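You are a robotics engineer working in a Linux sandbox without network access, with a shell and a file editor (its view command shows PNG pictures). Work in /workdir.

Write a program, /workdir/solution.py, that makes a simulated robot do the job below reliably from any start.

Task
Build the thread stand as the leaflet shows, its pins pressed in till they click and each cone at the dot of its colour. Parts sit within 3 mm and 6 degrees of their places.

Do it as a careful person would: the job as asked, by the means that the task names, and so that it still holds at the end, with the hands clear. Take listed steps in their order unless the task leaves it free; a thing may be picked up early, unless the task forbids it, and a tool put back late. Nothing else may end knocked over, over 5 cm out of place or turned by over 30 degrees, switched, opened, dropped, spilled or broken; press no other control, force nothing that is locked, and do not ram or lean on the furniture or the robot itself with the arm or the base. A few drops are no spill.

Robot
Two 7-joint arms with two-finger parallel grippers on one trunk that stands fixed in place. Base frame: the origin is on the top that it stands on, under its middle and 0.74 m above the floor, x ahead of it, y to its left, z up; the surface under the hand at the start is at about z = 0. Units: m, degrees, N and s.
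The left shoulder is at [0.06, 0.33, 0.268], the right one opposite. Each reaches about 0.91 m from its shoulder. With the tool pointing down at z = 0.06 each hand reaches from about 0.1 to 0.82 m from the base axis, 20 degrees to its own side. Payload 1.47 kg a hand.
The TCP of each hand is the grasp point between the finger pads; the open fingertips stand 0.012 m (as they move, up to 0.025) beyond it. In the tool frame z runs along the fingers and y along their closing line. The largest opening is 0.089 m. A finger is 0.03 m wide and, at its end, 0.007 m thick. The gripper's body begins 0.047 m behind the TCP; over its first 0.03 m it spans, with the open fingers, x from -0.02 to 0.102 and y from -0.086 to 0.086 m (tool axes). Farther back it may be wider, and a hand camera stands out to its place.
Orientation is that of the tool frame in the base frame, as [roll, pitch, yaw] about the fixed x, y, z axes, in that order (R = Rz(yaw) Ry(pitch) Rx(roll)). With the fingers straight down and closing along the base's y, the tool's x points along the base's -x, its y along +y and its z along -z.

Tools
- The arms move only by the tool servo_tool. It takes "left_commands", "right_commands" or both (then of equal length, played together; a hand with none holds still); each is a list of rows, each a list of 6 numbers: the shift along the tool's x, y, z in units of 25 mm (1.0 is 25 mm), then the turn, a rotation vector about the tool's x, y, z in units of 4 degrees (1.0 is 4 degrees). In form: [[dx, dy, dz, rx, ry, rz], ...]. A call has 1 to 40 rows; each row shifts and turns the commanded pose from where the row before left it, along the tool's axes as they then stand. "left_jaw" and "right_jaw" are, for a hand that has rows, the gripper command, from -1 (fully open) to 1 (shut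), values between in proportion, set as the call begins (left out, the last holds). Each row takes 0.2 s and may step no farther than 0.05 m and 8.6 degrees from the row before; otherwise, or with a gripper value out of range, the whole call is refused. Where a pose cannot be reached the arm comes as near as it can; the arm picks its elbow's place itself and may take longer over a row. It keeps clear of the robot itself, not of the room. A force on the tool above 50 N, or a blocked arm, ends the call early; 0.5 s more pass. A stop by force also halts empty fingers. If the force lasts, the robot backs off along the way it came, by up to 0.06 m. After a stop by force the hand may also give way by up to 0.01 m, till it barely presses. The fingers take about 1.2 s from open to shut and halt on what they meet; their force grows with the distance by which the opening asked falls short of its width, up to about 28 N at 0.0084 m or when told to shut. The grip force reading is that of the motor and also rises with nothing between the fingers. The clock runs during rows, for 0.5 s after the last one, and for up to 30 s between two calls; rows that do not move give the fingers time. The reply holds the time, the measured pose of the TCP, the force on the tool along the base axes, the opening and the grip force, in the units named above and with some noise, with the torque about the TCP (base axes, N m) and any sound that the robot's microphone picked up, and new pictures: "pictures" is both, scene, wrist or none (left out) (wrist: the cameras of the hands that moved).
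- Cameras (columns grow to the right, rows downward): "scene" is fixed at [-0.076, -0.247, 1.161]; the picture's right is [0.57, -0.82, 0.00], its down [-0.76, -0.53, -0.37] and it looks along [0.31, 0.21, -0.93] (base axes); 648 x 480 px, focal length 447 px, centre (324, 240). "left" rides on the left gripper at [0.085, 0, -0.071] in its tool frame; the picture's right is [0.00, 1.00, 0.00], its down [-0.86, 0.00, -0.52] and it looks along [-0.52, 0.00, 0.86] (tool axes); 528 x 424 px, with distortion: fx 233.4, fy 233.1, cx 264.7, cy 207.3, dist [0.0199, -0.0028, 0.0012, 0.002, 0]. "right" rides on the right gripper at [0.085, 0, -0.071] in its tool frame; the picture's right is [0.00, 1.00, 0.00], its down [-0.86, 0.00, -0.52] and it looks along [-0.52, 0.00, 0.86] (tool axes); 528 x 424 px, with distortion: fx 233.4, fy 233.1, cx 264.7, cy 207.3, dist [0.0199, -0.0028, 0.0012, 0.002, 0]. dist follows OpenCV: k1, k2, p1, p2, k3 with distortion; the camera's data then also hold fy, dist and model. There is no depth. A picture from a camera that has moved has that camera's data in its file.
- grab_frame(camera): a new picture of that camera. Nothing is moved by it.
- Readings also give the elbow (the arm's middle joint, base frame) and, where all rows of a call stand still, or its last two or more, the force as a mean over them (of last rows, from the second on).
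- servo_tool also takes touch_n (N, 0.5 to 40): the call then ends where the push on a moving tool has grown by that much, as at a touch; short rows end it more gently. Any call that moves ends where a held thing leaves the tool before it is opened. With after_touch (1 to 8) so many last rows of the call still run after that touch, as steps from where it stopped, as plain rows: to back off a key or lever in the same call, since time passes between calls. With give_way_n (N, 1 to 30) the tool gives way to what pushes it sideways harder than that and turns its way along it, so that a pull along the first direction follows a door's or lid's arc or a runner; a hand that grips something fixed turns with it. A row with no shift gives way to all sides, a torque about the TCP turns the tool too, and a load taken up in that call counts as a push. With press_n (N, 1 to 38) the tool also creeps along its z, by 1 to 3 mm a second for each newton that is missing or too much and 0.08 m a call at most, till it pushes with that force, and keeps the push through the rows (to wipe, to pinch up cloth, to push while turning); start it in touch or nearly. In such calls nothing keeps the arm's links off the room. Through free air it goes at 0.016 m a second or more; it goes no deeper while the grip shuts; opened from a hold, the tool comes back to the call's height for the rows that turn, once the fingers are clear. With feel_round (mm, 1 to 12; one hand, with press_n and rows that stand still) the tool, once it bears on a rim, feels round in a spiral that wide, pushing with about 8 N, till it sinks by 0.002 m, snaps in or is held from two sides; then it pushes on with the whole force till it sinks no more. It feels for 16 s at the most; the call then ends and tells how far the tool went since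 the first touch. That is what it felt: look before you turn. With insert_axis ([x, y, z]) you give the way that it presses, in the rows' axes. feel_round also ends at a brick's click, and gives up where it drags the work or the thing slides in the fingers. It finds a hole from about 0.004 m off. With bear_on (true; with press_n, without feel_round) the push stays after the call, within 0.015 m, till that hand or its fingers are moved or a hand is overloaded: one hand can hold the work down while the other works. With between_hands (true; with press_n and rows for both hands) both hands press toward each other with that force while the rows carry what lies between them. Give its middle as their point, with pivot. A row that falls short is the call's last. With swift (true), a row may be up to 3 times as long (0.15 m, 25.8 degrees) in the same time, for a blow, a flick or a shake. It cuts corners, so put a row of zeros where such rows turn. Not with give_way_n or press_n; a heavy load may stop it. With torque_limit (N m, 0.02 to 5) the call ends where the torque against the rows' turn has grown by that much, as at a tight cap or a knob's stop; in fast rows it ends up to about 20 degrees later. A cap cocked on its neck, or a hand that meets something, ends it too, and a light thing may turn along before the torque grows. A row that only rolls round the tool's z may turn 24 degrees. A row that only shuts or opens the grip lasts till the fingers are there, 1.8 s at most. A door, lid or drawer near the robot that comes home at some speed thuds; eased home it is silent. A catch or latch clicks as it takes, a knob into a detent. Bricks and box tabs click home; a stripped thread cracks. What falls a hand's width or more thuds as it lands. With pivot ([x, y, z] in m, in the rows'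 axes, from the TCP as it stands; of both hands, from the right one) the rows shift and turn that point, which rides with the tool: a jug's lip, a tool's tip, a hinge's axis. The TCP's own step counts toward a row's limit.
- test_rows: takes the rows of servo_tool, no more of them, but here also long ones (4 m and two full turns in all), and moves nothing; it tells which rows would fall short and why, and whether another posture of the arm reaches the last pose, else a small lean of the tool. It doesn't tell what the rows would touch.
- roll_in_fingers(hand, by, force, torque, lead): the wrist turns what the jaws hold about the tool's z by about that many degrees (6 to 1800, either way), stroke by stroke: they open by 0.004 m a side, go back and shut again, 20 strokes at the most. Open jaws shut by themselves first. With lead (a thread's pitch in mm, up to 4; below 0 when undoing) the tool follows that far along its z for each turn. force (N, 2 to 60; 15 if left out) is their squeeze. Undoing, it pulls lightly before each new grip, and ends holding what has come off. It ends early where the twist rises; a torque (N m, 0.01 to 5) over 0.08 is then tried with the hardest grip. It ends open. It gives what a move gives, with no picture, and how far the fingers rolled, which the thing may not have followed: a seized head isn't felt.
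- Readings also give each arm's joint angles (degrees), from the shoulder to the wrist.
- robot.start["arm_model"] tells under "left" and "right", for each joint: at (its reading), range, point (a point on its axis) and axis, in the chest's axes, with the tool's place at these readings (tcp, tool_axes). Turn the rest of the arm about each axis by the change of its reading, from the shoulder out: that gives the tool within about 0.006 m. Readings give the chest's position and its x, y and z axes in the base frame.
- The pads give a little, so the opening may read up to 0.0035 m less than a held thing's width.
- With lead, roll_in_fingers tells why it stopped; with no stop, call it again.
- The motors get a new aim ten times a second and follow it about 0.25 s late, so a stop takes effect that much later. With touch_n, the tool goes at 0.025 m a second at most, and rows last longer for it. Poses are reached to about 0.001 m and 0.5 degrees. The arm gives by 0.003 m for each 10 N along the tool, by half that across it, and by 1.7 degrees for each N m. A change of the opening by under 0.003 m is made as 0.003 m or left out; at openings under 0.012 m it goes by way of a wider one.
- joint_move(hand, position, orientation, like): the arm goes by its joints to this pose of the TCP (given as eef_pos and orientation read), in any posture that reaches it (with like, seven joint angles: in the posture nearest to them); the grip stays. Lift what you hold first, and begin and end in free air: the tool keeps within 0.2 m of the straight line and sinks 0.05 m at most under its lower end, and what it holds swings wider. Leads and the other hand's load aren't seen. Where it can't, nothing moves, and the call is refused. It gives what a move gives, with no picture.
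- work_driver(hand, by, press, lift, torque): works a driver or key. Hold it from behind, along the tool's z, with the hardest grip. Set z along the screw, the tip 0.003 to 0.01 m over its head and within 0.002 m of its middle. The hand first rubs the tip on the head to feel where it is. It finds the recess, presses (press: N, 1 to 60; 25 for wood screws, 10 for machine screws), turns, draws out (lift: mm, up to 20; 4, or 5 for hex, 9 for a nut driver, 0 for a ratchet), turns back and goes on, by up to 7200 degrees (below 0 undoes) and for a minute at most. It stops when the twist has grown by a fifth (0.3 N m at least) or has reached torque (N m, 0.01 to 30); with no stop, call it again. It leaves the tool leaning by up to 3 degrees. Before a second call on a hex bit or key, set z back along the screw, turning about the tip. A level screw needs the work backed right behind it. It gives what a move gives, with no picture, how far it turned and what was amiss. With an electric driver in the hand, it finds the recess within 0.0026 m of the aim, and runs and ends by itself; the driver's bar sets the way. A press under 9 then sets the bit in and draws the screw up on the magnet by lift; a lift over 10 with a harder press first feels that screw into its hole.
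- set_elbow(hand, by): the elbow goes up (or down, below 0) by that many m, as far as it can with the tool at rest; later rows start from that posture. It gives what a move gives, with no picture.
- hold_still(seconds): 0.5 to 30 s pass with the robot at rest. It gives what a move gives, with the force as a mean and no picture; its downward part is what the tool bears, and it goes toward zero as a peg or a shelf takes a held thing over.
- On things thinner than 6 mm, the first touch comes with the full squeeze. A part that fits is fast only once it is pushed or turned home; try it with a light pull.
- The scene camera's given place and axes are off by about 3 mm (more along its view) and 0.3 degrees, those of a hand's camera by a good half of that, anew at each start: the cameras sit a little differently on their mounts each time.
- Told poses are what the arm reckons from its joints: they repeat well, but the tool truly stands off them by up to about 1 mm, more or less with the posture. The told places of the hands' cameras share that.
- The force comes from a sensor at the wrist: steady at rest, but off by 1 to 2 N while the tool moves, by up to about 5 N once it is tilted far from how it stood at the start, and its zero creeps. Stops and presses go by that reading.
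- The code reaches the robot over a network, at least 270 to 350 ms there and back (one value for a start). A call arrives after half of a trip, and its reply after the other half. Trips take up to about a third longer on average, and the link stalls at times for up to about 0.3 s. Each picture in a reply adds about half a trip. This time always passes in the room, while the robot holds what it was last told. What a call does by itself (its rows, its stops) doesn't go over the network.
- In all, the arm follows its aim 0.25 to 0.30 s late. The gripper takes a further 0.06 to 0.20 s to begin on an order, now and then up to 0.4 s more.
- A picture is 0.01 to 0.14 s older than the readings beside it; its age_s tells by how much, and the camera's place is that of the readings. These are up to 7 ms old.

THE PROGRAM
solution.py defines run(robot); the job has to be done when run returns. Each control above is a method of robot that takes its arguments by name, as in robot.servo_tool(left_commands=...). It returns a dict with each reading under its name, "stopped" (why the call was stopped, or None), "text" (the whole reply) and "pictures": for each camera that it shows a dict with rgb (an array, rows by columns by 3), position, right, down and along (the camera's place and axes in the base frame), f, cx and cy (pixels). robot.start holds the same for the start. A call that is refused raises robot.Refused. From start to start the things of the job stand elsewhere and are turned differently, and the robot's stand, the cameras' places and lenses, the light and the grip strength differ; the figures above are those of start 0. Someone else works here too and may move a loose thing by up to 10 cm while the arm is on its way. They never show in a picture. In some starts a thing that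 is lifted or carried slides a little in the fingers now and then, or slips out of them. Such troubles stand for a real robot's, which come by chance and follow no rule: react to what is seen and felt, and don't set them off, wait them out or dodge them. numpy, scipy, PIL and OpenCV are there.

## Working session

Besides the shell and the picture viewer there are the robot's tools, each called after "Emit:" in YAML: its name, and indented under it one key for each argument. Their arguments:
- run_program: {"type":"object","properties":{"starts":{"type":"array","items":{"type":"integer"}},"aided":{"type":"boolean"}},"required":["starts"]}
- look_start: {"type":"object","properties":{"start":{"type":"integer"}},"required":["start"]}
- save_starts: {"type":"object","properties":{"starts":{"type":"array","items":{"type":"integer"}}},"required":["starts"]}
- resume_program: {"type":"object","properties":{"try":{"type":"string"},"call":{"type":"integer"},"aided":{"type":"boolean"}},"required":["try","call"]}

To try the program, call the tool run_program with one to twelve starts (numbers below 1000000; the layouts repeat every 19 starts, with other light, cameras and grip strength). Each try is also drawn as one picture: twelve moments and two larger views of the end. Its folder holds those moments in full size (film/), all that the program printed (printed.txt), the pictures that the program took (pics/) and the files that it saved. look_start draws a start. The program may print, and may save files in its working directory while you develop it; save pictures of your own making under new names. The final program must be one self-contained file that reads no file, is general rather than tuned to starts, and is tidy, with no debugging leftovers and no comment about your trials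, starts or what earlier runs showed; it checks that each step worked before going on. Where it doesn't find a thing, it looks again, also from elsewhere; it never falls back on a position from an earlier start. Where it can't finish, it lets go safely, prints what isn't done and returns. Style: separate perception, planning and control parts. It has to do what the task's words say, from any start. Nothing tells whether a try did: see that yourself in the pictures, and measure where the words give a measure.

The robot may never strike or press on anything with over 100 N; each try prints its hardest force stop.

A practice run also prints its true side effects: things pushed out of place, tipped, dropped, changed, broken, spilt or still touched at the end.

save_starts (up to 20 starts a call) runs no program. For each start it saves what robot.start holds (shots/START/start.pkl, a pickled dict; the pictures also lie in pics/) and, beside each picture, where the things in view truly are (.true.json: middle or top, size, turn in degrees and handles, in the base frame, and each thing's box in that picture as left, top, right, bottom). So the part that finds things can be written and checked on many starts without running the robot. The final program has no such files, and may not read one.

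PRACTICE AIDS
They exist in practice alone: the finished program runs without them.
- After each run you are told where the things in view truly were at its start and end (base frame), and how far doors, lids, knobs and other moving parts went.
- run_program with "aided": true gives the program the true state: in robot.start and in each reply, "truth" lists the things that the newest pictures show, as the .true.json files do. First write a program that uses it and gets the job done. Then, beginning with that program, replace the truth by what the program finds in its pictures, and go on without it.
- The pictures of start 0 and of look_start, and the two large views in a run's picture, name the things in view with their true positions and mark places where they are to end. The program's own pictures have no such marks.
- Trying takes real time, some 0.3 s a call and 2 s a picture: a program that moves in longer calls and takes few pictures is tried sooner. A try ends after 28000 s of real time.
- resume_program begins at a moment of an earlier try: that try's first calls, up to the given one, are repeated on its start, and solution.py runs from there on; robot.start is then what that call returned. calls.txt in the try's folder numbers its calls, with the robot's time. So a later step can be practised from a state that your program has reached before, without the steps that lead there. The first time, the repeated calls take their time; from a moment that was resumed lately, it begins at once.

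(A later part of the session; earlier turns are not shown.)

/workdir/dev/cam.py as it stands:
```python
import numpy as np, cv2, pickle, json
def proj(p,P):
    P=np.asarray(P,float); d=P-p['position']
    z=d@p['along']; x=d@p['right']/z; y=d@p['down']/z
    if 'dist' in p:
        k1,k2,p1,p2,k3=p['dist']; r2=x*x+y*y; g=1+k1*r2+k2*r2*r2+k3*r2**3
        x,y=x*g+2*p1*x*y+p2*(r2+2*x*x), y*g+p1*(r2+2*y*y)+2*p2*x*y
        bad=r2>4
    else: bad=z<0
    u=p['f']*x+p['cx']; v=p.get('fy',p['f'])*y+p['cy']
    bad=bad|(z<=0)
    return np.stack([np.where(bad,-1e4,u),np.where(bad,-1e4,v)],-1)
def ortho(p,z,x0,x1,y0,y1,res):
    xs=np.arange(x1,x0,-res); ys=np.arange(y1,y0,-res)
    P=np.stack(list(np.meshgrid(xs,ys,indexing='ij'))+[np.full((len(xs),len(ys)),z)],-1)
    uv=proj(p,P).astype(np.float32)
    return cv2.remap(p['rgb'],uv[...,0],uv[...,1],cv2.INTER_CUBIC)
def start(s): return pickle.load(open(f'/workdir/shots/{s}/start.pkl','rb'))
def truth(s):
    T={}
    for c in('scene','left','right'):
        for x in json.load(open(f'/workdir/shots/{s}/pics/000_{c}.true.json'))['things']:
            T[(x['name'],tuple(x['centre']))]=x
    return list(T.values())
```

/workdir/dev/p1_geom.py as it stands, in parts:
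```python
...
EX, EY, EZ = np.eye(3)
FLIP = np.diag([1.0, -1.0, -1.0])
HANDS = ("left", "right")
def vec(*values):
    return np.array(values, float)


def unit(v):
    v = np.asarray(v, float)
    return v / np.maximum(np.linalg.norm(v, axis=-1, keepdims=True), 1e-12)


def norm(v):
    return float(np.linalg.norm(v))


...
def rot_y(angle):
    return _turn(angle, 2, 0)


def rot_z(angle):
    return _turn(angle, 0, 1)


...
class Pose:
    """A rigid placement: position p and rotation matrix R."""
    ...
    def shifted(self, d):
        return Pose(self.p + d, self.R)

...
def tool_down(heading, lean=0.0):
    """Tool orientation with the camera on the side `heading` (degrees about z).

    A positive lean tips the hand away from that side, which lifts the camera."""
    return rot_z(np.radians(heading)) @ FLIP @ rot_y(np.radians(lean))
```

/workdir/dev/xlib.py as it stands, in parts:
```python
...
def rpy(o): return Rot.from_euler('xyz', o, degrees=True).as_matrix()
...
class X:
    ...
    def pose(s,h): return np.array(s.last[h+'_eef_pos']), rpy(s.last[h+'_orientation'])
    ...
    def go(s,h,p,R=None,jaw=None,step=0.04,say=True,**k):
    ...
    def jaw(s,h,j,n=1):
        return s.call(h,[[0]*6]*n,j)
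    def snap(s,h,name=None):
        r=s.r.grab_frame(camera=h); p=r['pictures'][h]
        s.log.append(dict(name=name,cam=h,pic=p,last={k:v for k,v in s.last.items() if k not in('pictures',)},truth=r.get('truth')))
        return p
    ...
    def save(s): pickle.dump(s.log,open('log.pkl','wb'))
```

View /workdir/view/a.png

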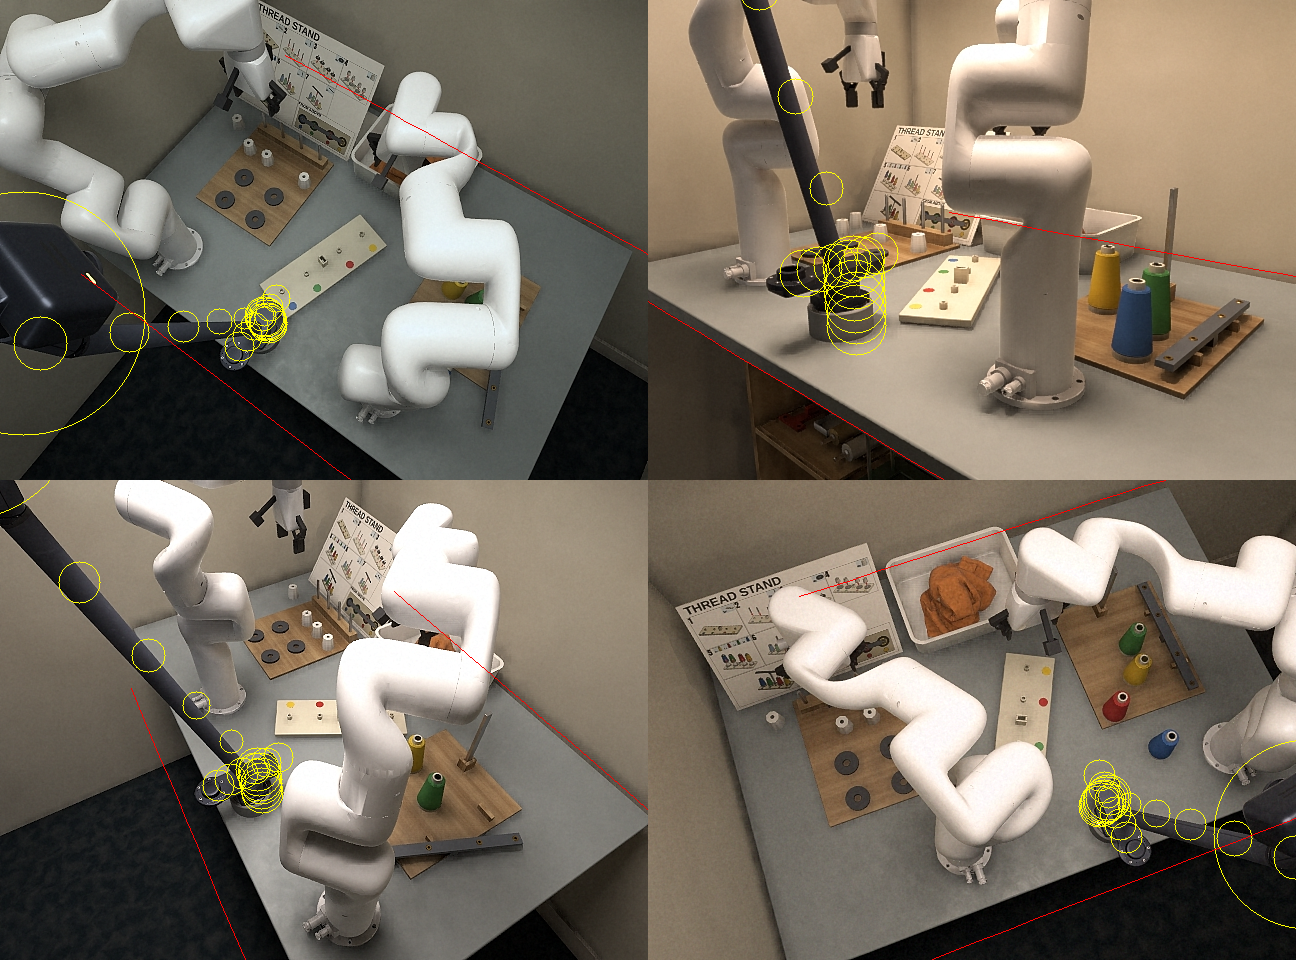

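```bash
cd /workdir; cat > dev/p2_arm.py <<'E'
# =====================================================================================
# Robot model: kinematics and hull
# =====================================================================================

SHOULDER = {"left": vec(0.06, 0.33, 0.268), "right": vec(0.06, -0.33, 0.268)}
JOINT_SIGN = {"left": vec(-1, 1, -1, -1, -1, 1, -1), "right": vec(1, 1, 1, -1, 1, 1, 1)}
JOINT_ZERO = vec(0, 0, 0, 180, 0, 0, 0)
JOINT_LOW = np.radians([-175, -116, -175, -1, -175, -95, -175])
JOINT_HIGH = np.radians([175, 118, 175, 183, 175, 178, 175])
JOINT_COST = vec(1.0, 1.5, 1.0, 1.0, 0.6, 0.6, 0.35)
UPPER_ARM, FOREARM, WRIST = vec(0.0525, 0, 0.293), vec(0.0775, 0, -0.3425), vec(0.076, 0, -0.247)
FULL_OPENING = 0.0889
CAMERA_AT = vec(0.085, 0, -0.071)
CAMERA_LOOKS = vec(-0.5187, 0, 0.855)

# Capsules (link, end, end, radius) of the right arm; the left arm is its mirror image.
LINK_CAPSULES = (
    (0, (0, 0, -0.22), (0, 0, 0), 0.05),
    (1, (0, 0, 0), (0, 0.075, 0), 0.05),
    (1, (0, 0.075, 0.03), (0, 0.075, 0.11), 0.049),
    (1, (0, 0.04, 0.115), (0, 0, 0.115), 0.051),
    (1, (0, 0, 0.15), (0, 0, 0.19), 0.049),
    (2, (-0.0525, 0, -0.07), (0, 0.015, 0), 0.048),
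    (2, (0, -0.05, 0), (0, -0.02, 0), 0.048),
    (3, (0, -0.078, 0), (0.0775, -0.07, -0.085), 0.048),
    (3, (0.0775, -0.035, -0.087), (0.0775, 0, -0.09), 0.048),
    (3, (0.0775, 0, -0.12), (0.0775, 0, -0.17), 0.045),
    (4, (0, -0.005, 0.15), (0, -0.055, 0.08), 0.036),
    (4, (0, -0.058, 0.055), (0, -0.065, 0), 0.036),
    (4, (0, -0.04, 0), (0, -0.02, 0), 0.04),
    (5, (0, 0, 0), (0.076, 0, 0), 0.043),
    (5, (0.076, 0, -0.025), (0.076, 0, -0.075), 0.043),
    (5, (0.025, 0, -0.015), (0.05, 0, -0.03), 0.04),
)
LINK_PAIRS = ((0, 3), (0, 4), (0, 5), (0, 6), (1, 4), (1, 5), (1, 6), (2, 5), (2, 6), (3, 6), (4, 6))


def beads(a, b, radius, gap=None):
    """Spheres (x, y, z, radius) along a segment."""
    a, b = vec(*a), vec(*b)
    count = int(np.ceil(norm(b - a) / (gap or 0.75 * radius))) + 1
    return np.column_stack([np.linspace(a, b, count), np.full(count, radius)])


def link_spheres(hand):
    mirror = vec(1, -1 if hand == "left" else 1, 1, 1)
    return [np.vstack([beads(a, b, r) for k, a, b, r in LINK_CAPSULES if k == link]) * mirror
            for link in range(6)]


LINK_SPHERES = {hand: link_spheres(hand) for hand in HANDS}


def fingertip(opening):
    """How far the fingertips stand beyond the TCP at an opening."""
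    return 0.055 * np.cos(np.arcsin((opening / 2 - 0.009) / 0.055)) - 0.0299


def hand_spheres(opening):
    """The gripper and its camera as spheres in the tool frame."""
    tip, half = fingertip(opening), opening / 2
    parts = [beads((0, 0, -0.15), (0, 0, -0.115), 0.039)]
    for s in (-1, 1):
        parts.append(beads((0, s * 0.018, -0.105), (0, s * 0.018, -0.085), 0.03))
        parts.append(beads((0, s * 0.016, -0.068), (0, s * 0.016, -0.068), 0.022))
        for x in (-0.0115, 0, 0.0115):
            y = s * (half + 0.0035)
            parts.append(beads((x, y, tip - 0.0035), (x, y, tip - 0.012), 0.0036, 0.005))
        for x in (-0.009, 0.009):
            y = s * (half + 0.0065)
            parts.append(beads((x, y, tip - 0.02), (x, y, tip - 0.036), 0.0066, 0.008))
        parts.append(beads((0, s * (half + 0.013), tip - 0.046), (0, s * (half + 0.026), tip - 0.061), 0.015))
        parts.append(beads((0, s * (half + 0.026), tip - 0.061), (0, s * 0.035, -0.091), 0.015))
        parts.append(beads((0.086, s * 0.008, -0.072), (0.092, s * 0.008, -0.082), 0.02))
    parts.append(beads((0.035, 0, -0.135), (0.085, 0, -0.09), 0.012))
    return np.vstack(parts)


def joints_from(hand, reading):
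    return np.radians(JOINT_SIGN[hand] * np.array(reading) + JOINT_ZERO)


def joints_as_read(hand, q):
    return (np.degrees(q) - JOINT_ZERO) * JOINT_SIGN[hand]


def link_frames(hand, q):
    """(origin, axes) of the seven links, the last being the tool, for postures q[..., 7]."""
    q = np.asarray(q)
    shoulder = np.broadcast_to(SHOULDER[hand], q.shape[:-1] + (3,))
    r1 = rot_z(q[..., 0])
    r2 = r1 @ rot_y(q[..., 1])
    r3 = r2 @ rot_z(q[..., 2])
    r4 = r3 @ rot_y(-q[..., 3])
    r5 = r4 @ rot_z(-q[..., 4])
    r6 = r5 @ rot_y(q[..., 5])
    elbow = shoulder + r3 @ UPPER_ARM
    wrist = elbow + r4 @ FOREARM
    return [(shoulder, r1), (shoulder, r2), (elbow, r3), (elbow, r4), (wrist, r5), (wrist, r6),
            (wrist + r6 @ WRIST, r6 @ rot_z(-q[..., 6]) @ FLIP)]


def tool_pose(hand, q):
    return Pose(*link_frames(hand, q)[-1])


def jacobian(hand, q):
    frames = link_frames(hand, q)
    tcp = frames[-1][0]
    columns = []
    for (origin, axes), k, sign in zip(frames, (2, 1, 2, 1, 2, 1, 2), (1, 1, 1, -1, -1, 1, 1)):
        axis = sign * axes[..., k]
        columns.append(np.concatenate([np.cross(axis, tcp - origin), 0.25 * axis], -1))
    return np.stack(columns, -1)


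def limit_margin(q):
    return np.minimum(q - JOINT_LOW, JOINT_HIGH - q).min(-1)


def postures_for(hand, pose, step=6.0):
    """All postures that reach a tool pose, sampled over the last joint (closed form)."""
    q7 = np.radians(np.arange(-170, 171, step))
    r6 = pose.R @ FLIP @ rot_z(q7)
    reach = pose.p - r6 @ WRIST - SHOULDER[hand]
    la, lb = norm(UPPER_ARM), norm(FOREARM)
    cosine = ((reach ** 2).sum(1) - la ** 2 - lb ** 2) / (2 * la * lb)
    straight = np.arctan2(UPPER_ARM[2], UPPER_ARM[0]) - np.arctan2(FOREARM[2], FOREARM[0])
    q4 = straight - np.arccos(np.clip(cosine, -1, 1))
    bend = rot_y(-q4)
    u3 = unit(UPPER_ARM + bend @ FOREARM)
    v3 = np.cross(EY, u3)
    u, pitch_axis = unit(reach), r6[:, :, 1]
    along = (u * pitch_axis).sum(1)
    e1 = unit(pitch_axis - along[:, None] * u)
    c = -(bend[:, :, 2] * u3).sum(1) * along / (
        (bend[:, :, 2] * v3).sum(1) * np.sqrt(np.maximum(1 - along ** 2, 1e-12)) + 1e-12)
    valid = (np.abs(cosine) < 1) & (np.abs(c) <= 1)
    s = np.sqrt(np.maximum(1 - c ** 2, 0))
    local = np.stack([u3, np.broadcast_to(EY, u3.shape), v3], 1)
    found = []
    for side in (1, -1):
        v = c[:, None] * e1 + side * s[:, None] * np.cross(u, e1)
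        r3 = np.stack([u, np.cross(u, v), v], 2) @ local
        rest = (r3 @ bend).transpose(0, 2, 1) @ r6
        q5, q6 = np.arctan2(rest[:, 0, 1], rest[:, 1, 1]), np.arctan2(-rest[:, 2, 0], rest[:, 2, 2])
        for flip in (1, -1):
            q1 = np.arctan2(flip * r3[:, 1, 2], flip * r3[:, 0, 2])
            q2 = flip * np.arccos(np.clip(r3[:, 2, 2], -1, 1))
            q3 = np.arctan2(flip * r3[:, 2, 1], -flip * r3[:, 2, 0])
            found.append(np.stack([q1, q2, q3, q4, q5, q6, q7], 1)[valid])
    found = np.vstack(found)
    return found[limit_margin(found) > np.radians(4)]


def follow(hand, q, pose, rounds=4):
    """Postures that reach a pose from postures q[n, 7] by least joint motion, and what they miss by."""
    for _ in range(rounds + 1):
        p, axes = link_frames(hand, q)[-1]
        turn = 0.5 * np.cross(axes, pose.R, axisa=-2, axisb=-2).sum(-2)
        error = np.concatenate([pose.p - p, 0.25 * turn], -1)
        missed, reached = np.linalg.norm(error, axis=-1), q
        jac = jacobian(hand, q)
        jac_t = np.swapaxes(jac, -1, -2)
        q = q + (jac_t @ np.linalg.solve(jac @ jac_t + 1e-5 * np.eye(6), error[..., None]))[..., 0]
    return reached, missed


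E
cat > dev/t1.py <<'E'
exec(open('/workdir/dev/p1_geom.py').read()); exec(open('/workdir/dev/p2_arm.py').read())
import time
P=Pose((0.35,0.1,0.1),tool_down(200,10))
t=time.time(); Q=postures_for('left',P); print(len(Q),time.time()-t)
F=link_frames('left',Q)[-1]; print(np.abs(F[0]-P.p).max(),np.abs(F[1]-P.R).max())
t=time.time(); Q2,m=follow('left',Q,P.shifted([0.02,0,0.03])); print(m.max(),np.median(m),time.time()-t)
print(tool_down(180).round(2), tool_down(180,30)@CAMERA_AT, len(hand_spheres(0.05)), sum(map(len,LINK_SPHERES['left'])))
for r in (0.11,0.13,0.15,0.2):
    for lean in (0,15,30):
        Q=postures_for('right',Pose((0.06+r,-0.33,0.09),tool_down(180,lean))); print(r,lean,len(Q),np.degrees(Q[np.argsort(np.abs(Q[:,2]))[:2]]).round())
E
python3 dev/t1.py
```

```text
66 0.0005695819854736328
8.354428260304303e-14 8.026912468039882e-13
3.082148858924838e-05 5.2912956666439905e-06 0.004137754440307617
[[-1.  0.  0.]
 [ 0.  1.  0.]
 [ 0.  0. -1.]] [-3.81121593e-02  4.66739339e-18  1.03987804e-01] 70 56
0.11 0 46 [[  20.  -29.  -12.   11.  171.  -40.   16.]
 [ -24.  -30.   15.   11. -168.  -41.  -20.]]
0.11 15 64 [[ -47.  -12.   42.   21. -171.  -46.  -14.]
 [  52.  -13.  -46.   21.  170.  -46.   16.]]
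0.11 30 92 [[  18.  -36.  -21.    9.  -11.   74. -170.]
 [ -25.  -38.   29.    9.   15.   75.  166.]]
0.13 0 58 [[  22.  -25.  -16.   15.  170.  -39.   16.]
 [ -27.  -25.   19.   15. -167.  -39.  -20.]]
0.13 15 76 [[  33.  -63.  -42.    3.  -34.   79. -152.]
 [ -37.  -67.   47.    4.   38.   82.  148.]]
0.13 30 90 [[  21.  -31.  -24.   12.  -11.   72. -170.]
 [ -29.  -33.   32.   13.   15.   73.  166.]]
0.15 0 56 [[ -23.  -20.   17.   19. -171.  -38.  -14.]
 [  26.  -20.  -20.   18.  169.  -38.   16.]]
0.15 15 89 [[  14.  -46.  -17.    5.  -12.   66. -170.]
 [ -19.  -48.   23.    5.   17.   67.  166.]]
0.15 30 86 [[  26.  -26.  -27.   16.  -11.   70. -170.]
 [ -34.  -29.   37.   16.   15.   71.  166.]]
0.2 0 70 [[ -41.  -11.   37.   28. -169.  -37.  -14.]
 [  46.  -12.  -40.   28.  168.  -37.   16.]]
0.2 15 84 [[  19.  -31.  -22.   13.  -12.   58. -170.]
 [ -27.  -33.   30.   14.   17.   59.  166.]]
0.2 30 82 [[  28.   24.  -33.   50. -169.  -61.  -14.]
 [ -31.   24.   37.   50.  168.  -61.   16.]]
```

```bash
cd /workdir; cat dev/p1_geom.py dev/p2_arm.py dev/xlib.py > solution.py; cat >> solution.py <<'E'
def jm(x,h,q):
    P=tool_pose(h,q); t0=x.last['time']
    o=Rotation.from_matrix(P.R).as_euler('xyz',degrees=True)
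    try: x.last=x.r.joint_move(hand=h,position=[float(v) for v in P.p],orientation=[float(v) for v in o],like=[float(v) for v in joints_as_read(h,q)])
    except x.r.Refused as e: print('REFUSED',e); return
    qq=joints_from(h,x.last[h+'_joint angles'])
    print('jm',h,np.degrees(q).round(),'dq',np.degrees(qq-q).round(1),'dp',((x.last[h+'_eef_pos']-P.p)*1e3).round(1),'dt',round(x.last['time']-t0,1),x.last['stopped'])
def best(h,P,q0):
    Q=postures_for(h,P,2); return Q[np.argmin(np.abs((Q-q0)*JOINT_COST).sum(1))]
def q_(x,h): return joints_from(h,x.last[h+'_joint angles'])
def run(robot):
    x=X(robot); h='right'
    t0=time.time()
    for P,like in ((Pose((0.35,-0.25,0.25),tool_down(120)),[15,-20,0,45,0,65,100]),(Pose((0.35,-0.25,0.25),tool_down(0)),[60,-30,-45,45,-20,65,0]),(Pose((0.35,-0.25,0.25),tool_down(0)),[-30,-30,45,45,20,65,0]),(Pose((0.25,-0.33,0.25),tool_down(180,0)),[20,-20,-20,20,150,-40,0])):
        jm(x,h,best(h,P,np.radians(like)))
        print(x.last['text'][:600])
        for d in ([0,0,0],[0,0,-0.002],[0,0,-0.05],[0,0,0.052],[0.05,0,0],[0,0.05,0],[-0.05,-0.05,0]):
            q0=q_(x,h); p,R=x.pose(h); tgt=Pose(p+d,R)
            x.go(h,tgt.p,say=False,step=0.025)
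            qp=follow(h,q0[None],tgt)[0][0]
            print(d,np.degrees(q_(x,h)).round(1),'vs pred',np.degrees(q_(x,h)-qp).round(1),((x.pose(h)[0]-tgt.p)*1e3).round(1),x.last['time'],x.last['stopped'])
    print('real',time.time()-t0)
    # gripper pictures
    jm(x,'right',best('right',Pose((0.35,-0.2,0.28),tool_down(90)),np.radians([15,-20,0,45,0,65,-60])))
    jm(x,'left',best('left',Pose((0.36,0.12,0.25),tool_down(180)),q_(x,'left')))
    for hd,j in ((180,-1),(180,1),(270,-0.35),(90,1),(90,-1)):
        jm(x,'left',best('left',Pose((0.36,0.12,0.25),tool_down(hd)),np.radians([-35,-10,0,60,0,70,-(hd+35)%360-360*((-(hd+35)%360)>180)])))
        x.jaw('left',j); x.r.hold_still(seconds=1); x.last=x.r.hold_still(seconds=0.5)
        R=tool_down(-90,-58)
        if hd==180 and j==-1: jm(x,'right',best('right',Pose(vec(0.36,-0.13,0.32)-R@CAMERA_AT,R),np.radians([15,-20,0,45,0,65,100])))
        x.snap('right')
    print('real',time.time()-t0)
    x.save()
E
```

```text
(no output)
```

Emit:
run_program:
  starts: [0]

```text
start 0: the program ran to its end; ended at 104 s after 60 calls; force stops 0; side effects: none; picture: runs/004_start0/film.png
truly, at the start (base frame, m): thread stand base middle [0.245, -0.028, 0.024], turned -18.0 degrees; felt pad middle [0.245, 0.32, 0.013], turned -90.0 degrees; cone holder middle [0.42, 0.365, 0.029], turned -90.0 degrees; felt pad middle [0.245, 0.21, 0.013], turned -90.0 degrees; cone holder middle [0.42, 0.298, 0.029], turned -90.0 degrees; green overlocking cone middle [0.375, -0.415, 0.064], turned -90.0 degrees; felt pad middle [0.333, 0.32, 0.013], turned -90.0 degrees; cone holder middle [0.474, 0.454, 0.02], turned -111.0 degrees; felt pad middle [0.333, 0.21, 0.013], turned -90.0 degrees; cone holder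 middle [0.42, 0.164, 0.029], turned -90.0 degrees; yellow overlocking cone middle [0.378, -0.345, 0.064], turned 93.0 degrees; guide mast middle [0.49, -0.385, 0.109], turned -90.0 degrees; thread guide middle [0.266, -0.526, 0.022], turned 18.0 degrees; spool pin middle [0.5, 0.365, 0.057], turned -90.0 degrees; spool pin middle [0.5, 0.298, 0.057], turned -90.0 degrees; spool pin middle [0.5, 0.231, 0.057], turned -90.0 degrees
truly, at the end (base frame, m): thread stand base middle [0.245, -0.028, 0.024], turned -18.0 degrees; felt pad middle [0.245, 0.32, 0.013], turned -90.0 degrees; cone holder middle [0.42, 0.365, 0.029], turned -90.0 degrees; blue overlocking cone middle [0.142, -0.42, 0.022], turned -79.0 degrees; felt pad middle [0.245, 0.21, 0.013], turned -90.0 degrees; cone holder middle [0.42, 0.298, 0.029], turned -90.0 degrees; green overlocking cone middle [0.375, -0.415, 0.064], turned -90.0 degrees; felt pad middle [0.333, 0.32, 0.013], turned -90.0 degrees; cone holder middle [0.474, 0.454, 0.02], turned -111.0 degrees; felt pad middle [0.333, 0.21, 0.013], turned -90.0 degrees; cone holder middle [0.42, 0.164, 0.029], turned -90.0 degrees; guide mast middle [0.49, -0.385, 0.109], turned -90.0 degrees; thread guide middle [0.266, -0.526, 0.022], turned 18.0 degrees; spool pin middle [0.5, 0.365, 0.057], turned -90.0 degrees; spool pin middle [0.5, 0.298, 0.057], turned -90.0 degrees; spool pin middle [0.5, 0.231, 0.057], turned -90.0 degrees
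ime: 43.0
left_eef_pos: [0.3866, 0.254, 0.3524]
left_orientation: [180.0, 0.0, 179.9]
left_force: [0.0, 0.1, 0.1]
left_wrist_torque: [-0.01, -0.01, 0.0]
left_opening: 0.0888
left_grip_force: 0.0
left_joint angles: [59.7, -34.8, -32.9, 121.7, -18.1, 88.6, -147.9]
left_elbow: [0.019, 0.4581, 0.5341]
right_eef_pos: [0.25, -0.33, 0.2501]
right_orientation: [-180.0, 0.1, -179.7]
right_force: [-0.2, -0.1, 0.1]
right_wrist_torque: [0.01, -0.03, 0.0]
right_opening: 0.0888
right_grip_force: 0.2
right_joint angles: [29.3, -28.3, -19.1, 138.4, 170.4, -68.8, 15.6]
right_elbow: [-0.0149, -0.3919, 0.55]
ch
[0, 0, 0] [ 29.3 -28.2 -19.1  41.7 170.3 -68.7  15.6] vs pred [-0.   0.1 -0.   0.1 -0.1  0.1  0. ] [ 0.5 -0.2  0.1] 44.1 None
[0, 0, -0.002] [ 29.3 -28.1 -19.1  41.4 170.3 -68.3  15.6] vs pred [-0.   0.   0.  -0.  -0.   0.1  0. ] [ 0.1 -0.1 -0.1] 45.1 None
[0, 0, -0.05] [ 29.1 -25.2 -20.7  35.  169.8 -59.3  15.3] vs pred [ 0.1  0.1 -0.1 -0.1  0.   0.   0.1] [-0.3  0.2 -0.5] 46.4 None
[0, 0, 0.052] [ 29.2 -28.3 -18.9  41.5 170.4 -68.7  15.6] vs pred [-0.3 -0.2  0.3 -0.1  0.1  0.  -0.2] [-0.2 -0.3  0.4] 47.9 None
[0.05, 0, 0] [ 30.8 -17.8 -23.8  50.1 172.1 -66.6  10.8] vs pred [ 0.1  0.   0.1 -0.1 -0.   0.   0.1] [-0.5  0.4  0. ] 49.9 None
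[0, 0.05, 0] [ 33.5 -15.7 -17.2  51.2 174.8 -66.3  18.9] vs pred [-1.1  0.1  0.9 -0.   0.2  0.  -0.1] [ 0.  -0.5 -0.2] 51.1 None
[-0.05, -0.05, 0] [ 29.9 -28.2 -19.5  41.6 170.2 -68.6  16. ] vs pred [ 0.2  0.2 -0.3  0.1  0.1  0.2 -0.2] [ 1.1  0.4 -0.3] 53.3 None
real 43.16906547546387
jm right [ 24. -32.   0.  43.   0.  74. -66.] dq [-1.3  0.3  1.   0.2  0.7  0.1 -0.5] dp [0.5 0.5 0.1] dt 5.6 None
jm left [-73. -25.  33.  46.  15.  69. 132.] dq [ 2.   0.9 -1.7  0.1 -0.9 -0.2  0.9] dp [ 0.2 -0.3 -0.4] dt 1.4 None
jm left [-32. -21.  -3.  46.  -1.  67. 146.] dq [-0.5 -0.   0.5 -0.2  0.  -0.2  0.1] dp [-0.1 -0.  -0.4] dt 1.8 None
jm right [ 21. -30.   2.  39.  66.  60.  82.] dq [-1.4  0.2  1.1  0.5  0.2  0.8  0.1] dp [0.9 0.  0.5] dt 3.9 None
jm left [-32. -21.  -3.  46.  -1.  67. 146.] dq [-0.7 -0.   0.6 -0.2  0.1 -0.2  0. ] dp [-0.1 -0.  -0.2] dt 1.6 None
jm left [-32. -21.  -3.  46.  -1.  67.  56.] dq [ 1.  -0.  -1.1  0.  -0.3 -0.   0.3] dp [-0.1 -0.5  0.2] dt 3.3 None
jm left [ -32.  -21.   -3.   46.   -1.   67. -124.] dq [ 2.3 -0.  -2.2 -0.1 -0.8 -0.1  0.4] dp [-0.4 -0.6 -0.3] dt 5.0 None
jm left [ -32.  -21.   -3.   46.   -1.   67. -124.] dq [ 2.4 -0.  -2.2  0.  -0.8 -0.   0.6] dp [ 0.2 -0.1  0.1] dt 1.6 None
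real 86.0984034538269
```

```bash
cd /workdir; grep -E '^(jm|\[)' runs/004_start0/printed.txt | head -26 | cut -c1-170; cat > dev/t2.py <<'E'
exec(open('/workdir/dev/p1_geom.py').read()); exec(open('/workdir/dev/p2_arm.py').read())
import sys; sys.path.insert(0,'/workdir/dev')
from cam import *; from xlib import rpy
L=pickle.load(open('/workdir/runs/004_start0/log.pkl','rb')); ims=[]; ims2=[]
for l in L:
    p=l['pic']; sc=2.6; im=cv2.resize(p['rgb'][:,:,::-1],None,fx=sc,fy=sc,interpolation=cv2.INTER_CUBIC)
    T=Pose(l['last']['left_eef_pos'],rpy(l['last']['left_orientation'])); m=np.zeros(im.shape[:2],np.uint8)
    for s in hand_spheres(l['last']['left_opening']):
        c=T@s[:3]; uv=(proj(p,c)+0.0)*sc; cv2.circle(m,tuple(int(v) for v in uv),int(round(s[3]/((c-p['position'])@p['along'])*p['f']*sc)),1,-1)
    cs,_=cv2.findContours(m,cv2.RETR_LIST,cv2.CHAIN_APPROX_NONE); cv2.drawContours(im,cs,-1,(0,0,255),1)
    u,v=(proj(p,T@[0,0,-0.06])*sc).astype(int); ims.append(im[v-260:v+300,u-310:u+310][::-1,::-1]); print(l['last']['left_opening'])
cv2.imwrite('/workdir/view/a.png',np.vstack([np.hstack(ims[:2]),np.hstack([ims[2],ims[4]])]))
E
python3 dev/t2.py
```

```text
jm right [  17.  -35.   -1.   36.   -1.   70. -104.] dq [ 0.6 -0.2 -0.5 -0.2 -0.4 -0.   0.3] dp [-0.6 -0.9 -0.5] dt 1.8 None
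[0, 0, 0] [  17.2  -34.8   -1.5   35.7   -0.9   70.4 -103.6] vs pred [ 0.   0.1  0.1  0.2  0.  -0.   0.1] [0.7 0.7 0.9] 2.8 None
[0, 0, -0.002] [  17.2  -34.7   -1.5   35.4   -0.9   70.1 -103.6] vs pred [0.  0.1 0.  0.  0.  0.  0.1] [ 0.  -0.2 -0.2] 3.9 None
[0, 0, -0.05] [  17.4  -32.4   -1.8   28.5   -1.1   60.8 -103.4] vs pred [ 0.3 -0.1 -0.2 -0.2 -0.1 -0.2  0.3] [-0.6  0.6 -0.6] 5.3 None
[0, 0, 0.052] [  17.7  -34.9   -1.9   35.6   -1.1   70.3 -103.4] vs pred [ 0.2 -0.1 -0.2  0.  -0.1 -0.1  0. ] [ 0.6 -0.1  0.6] 6.8 None
[0.05, 0, 0] [  17.3  -24.2   -3.6   43.2   -1.6   67.4 -105.3] vs pred [ 0.2  0.2 -0.3  0.1 -0.1 -0.   0. ] [ 0.6 -0.1 -0.5] 8.0 None
[0, 0.05, 0] [ 20.1 -21.2   0.8  45.6   0.2  66.9 -99.1] vs pred [-0.4 -0.1  0.5 -0.1  0.1  0.1  0. ] [-0.8  0.4  0.3] 9.3 None
[-0.05, -0.05, 0] [  18.4  -35.    -2.4   35.3   -1.4   70.2 -103. ] vs pred [ 0.7 -0.2 -0.6 -0.4 -0.2 -0.2  0.2] [-0.6  0.  -0.8] 10.8 None
jm right [ 58. -43. -34.  37. -23.  76.  38.] dq [-3.5  1.3  2.6 -0.4  1.9 -1.  -2.1] dp [-0.4 -0.1 -0.4] dt 3.7 None
[0, 0, 0] [ 54.6 -41.7 -31.2  36.4 -21.1  74.8  35.8] vs pred [-0.  0.  0. -0. -0.  0. -0.] [0.2 0.  0.3] 15.6 None
[0, 0, -0.002] [ 54.5 -41.6 -31.3  36.1 -21.2  74.4  35.8] vs pred [-0.1  0.   0.  -0.1 -0.1 -0.1 -0. ] [-0.2 -0.1 -0.3] 16.6 None
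[0, 0, -0.05] [ 53.4 -39.  -34.   29.6 -22.9  65.3  35.5] vs pred [-0.4  0.4  0.3  0.1  0.4 -0.1 -0.4] [0.7 0.1 0.1] 17.9 None
[0, 0, 0.052] [ 54.6 -41.7 -31.3  36.5 -21.1  74.7  35.7] vs pred [ 0.2 -0.4 -0.2 -0.1 -0.2 -0.   0.1] [-0.1 -0.3  0. ] 20.1 None
[0.05, 0, 0] [ 56.7 -31.5 -36.7  43.7 -19.5  70.8  30.7] vs pred [-0.7  0.   0.6 -0.1  0.2 -0.1 -0.2] [-0.8 -0.1  0.3] 22.1 None
[0, 0.05, 0] [ 61.3 -26.6 -34.9  46.  -16.1  69.1  35.1] vs pred [ 0.4  0.  -0.3  0.1 -0.1 -0.   0.2] [ 0.4  0.3 -0.3] 23.4 None
[-0.05, -0.05, 0] [ 55.2 -41.7 -31.7  36.6 -21.3  74.8  36.2] vs pred [-0.4  0.4  0.3  0.1  0.4 -0.2 -0.3] [0.8 0.3 0.2] 25.6 None
jm right [-29. -44.  35.  37.  24.  76.  -8.] dq [-1.1 -0.5  0.9  0.1  0.6  0.3 -0.3] dp [0.6 0.3 0.2] dt 2.7 None
[0, 0, 0] [-29.6 -44.1  35.5  37.   24.4  76.5  -8.3] vs pred [ 0.1 -0.1 -0.1 -0.1 -0.1 -0.   0. ] [-0.2  0.   0.1] 29.4 None
[0, 0, -0.002] [-29.5 -44.   35.7  36.7  24.5  76.1  -8.3] vs pred [ 0.   0.1  0.1 -0.  -0.1 -0.   0. ] [-0.3 -0.1 -0.1] 30.4 None
[0, 0, -0.05] [-28.4 -41.8  39.1  30.   26.9  67.1  -8.2] vs pred [ 0.4  0.1 -0.1 -0.1 -0.2 -0.3  0.2] [-0.1  0.  -0.2] 31.8 None
[0, 0, 0.052] [-29.5 -44.3  35.4  36.8  24.5  76.4  -8.3] vs pred [-0.  -0.2 -0.1 -0.2  0.2 -0.1 -0.1] [-0.3  0.1  0.3] 33.3 None
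[0.05, 0, 0] [-34.2 -33.   39.8  44.   21.4  71.6  -6.1] vs pred [ 0.6  0.3 -0.5 -0.  -0.4 -0.2  0.3] [-0.1 -0.6 -0.2] 35.3 None
[0, 0.05, 0] [-33.8 -32.7  46.1  46.6  23.9  72.1  -0.1] vs pred [-1.5 -0.8  1.2  0.1  0.9  0.4 -0.7] [-0.5  0.5 -0.5] 36.5 None
[-0.05, -0.05, 0] [-28.9 -43.7  35.   36.9  23.9  76.1  -7.9] vs pred [ 1.2  0.9 -0.9  0.  -0.9 -0.6  0.8] [ 1.6 -0.8  0.2] 38.8 None
jm right [ 30. -28. -19.  42. 170. -69.  16.] dq [-0.3 -0.   0.2 -0.   0.1  0.  -0.4] dp [ 0.  -0.   0.1] dt 4.2 None
[0, 0, 0] [ 29.3 -28.2 -19.1  41.7 170.3 -68.7  15.6] vs pred [-0.   0.1 -0.   0.1 -0.1  0.1  0. ] [ 0.5 -0.2  0.1] 44.1 None
0.0888
0.0
0.0604
0.0
0.0884
```

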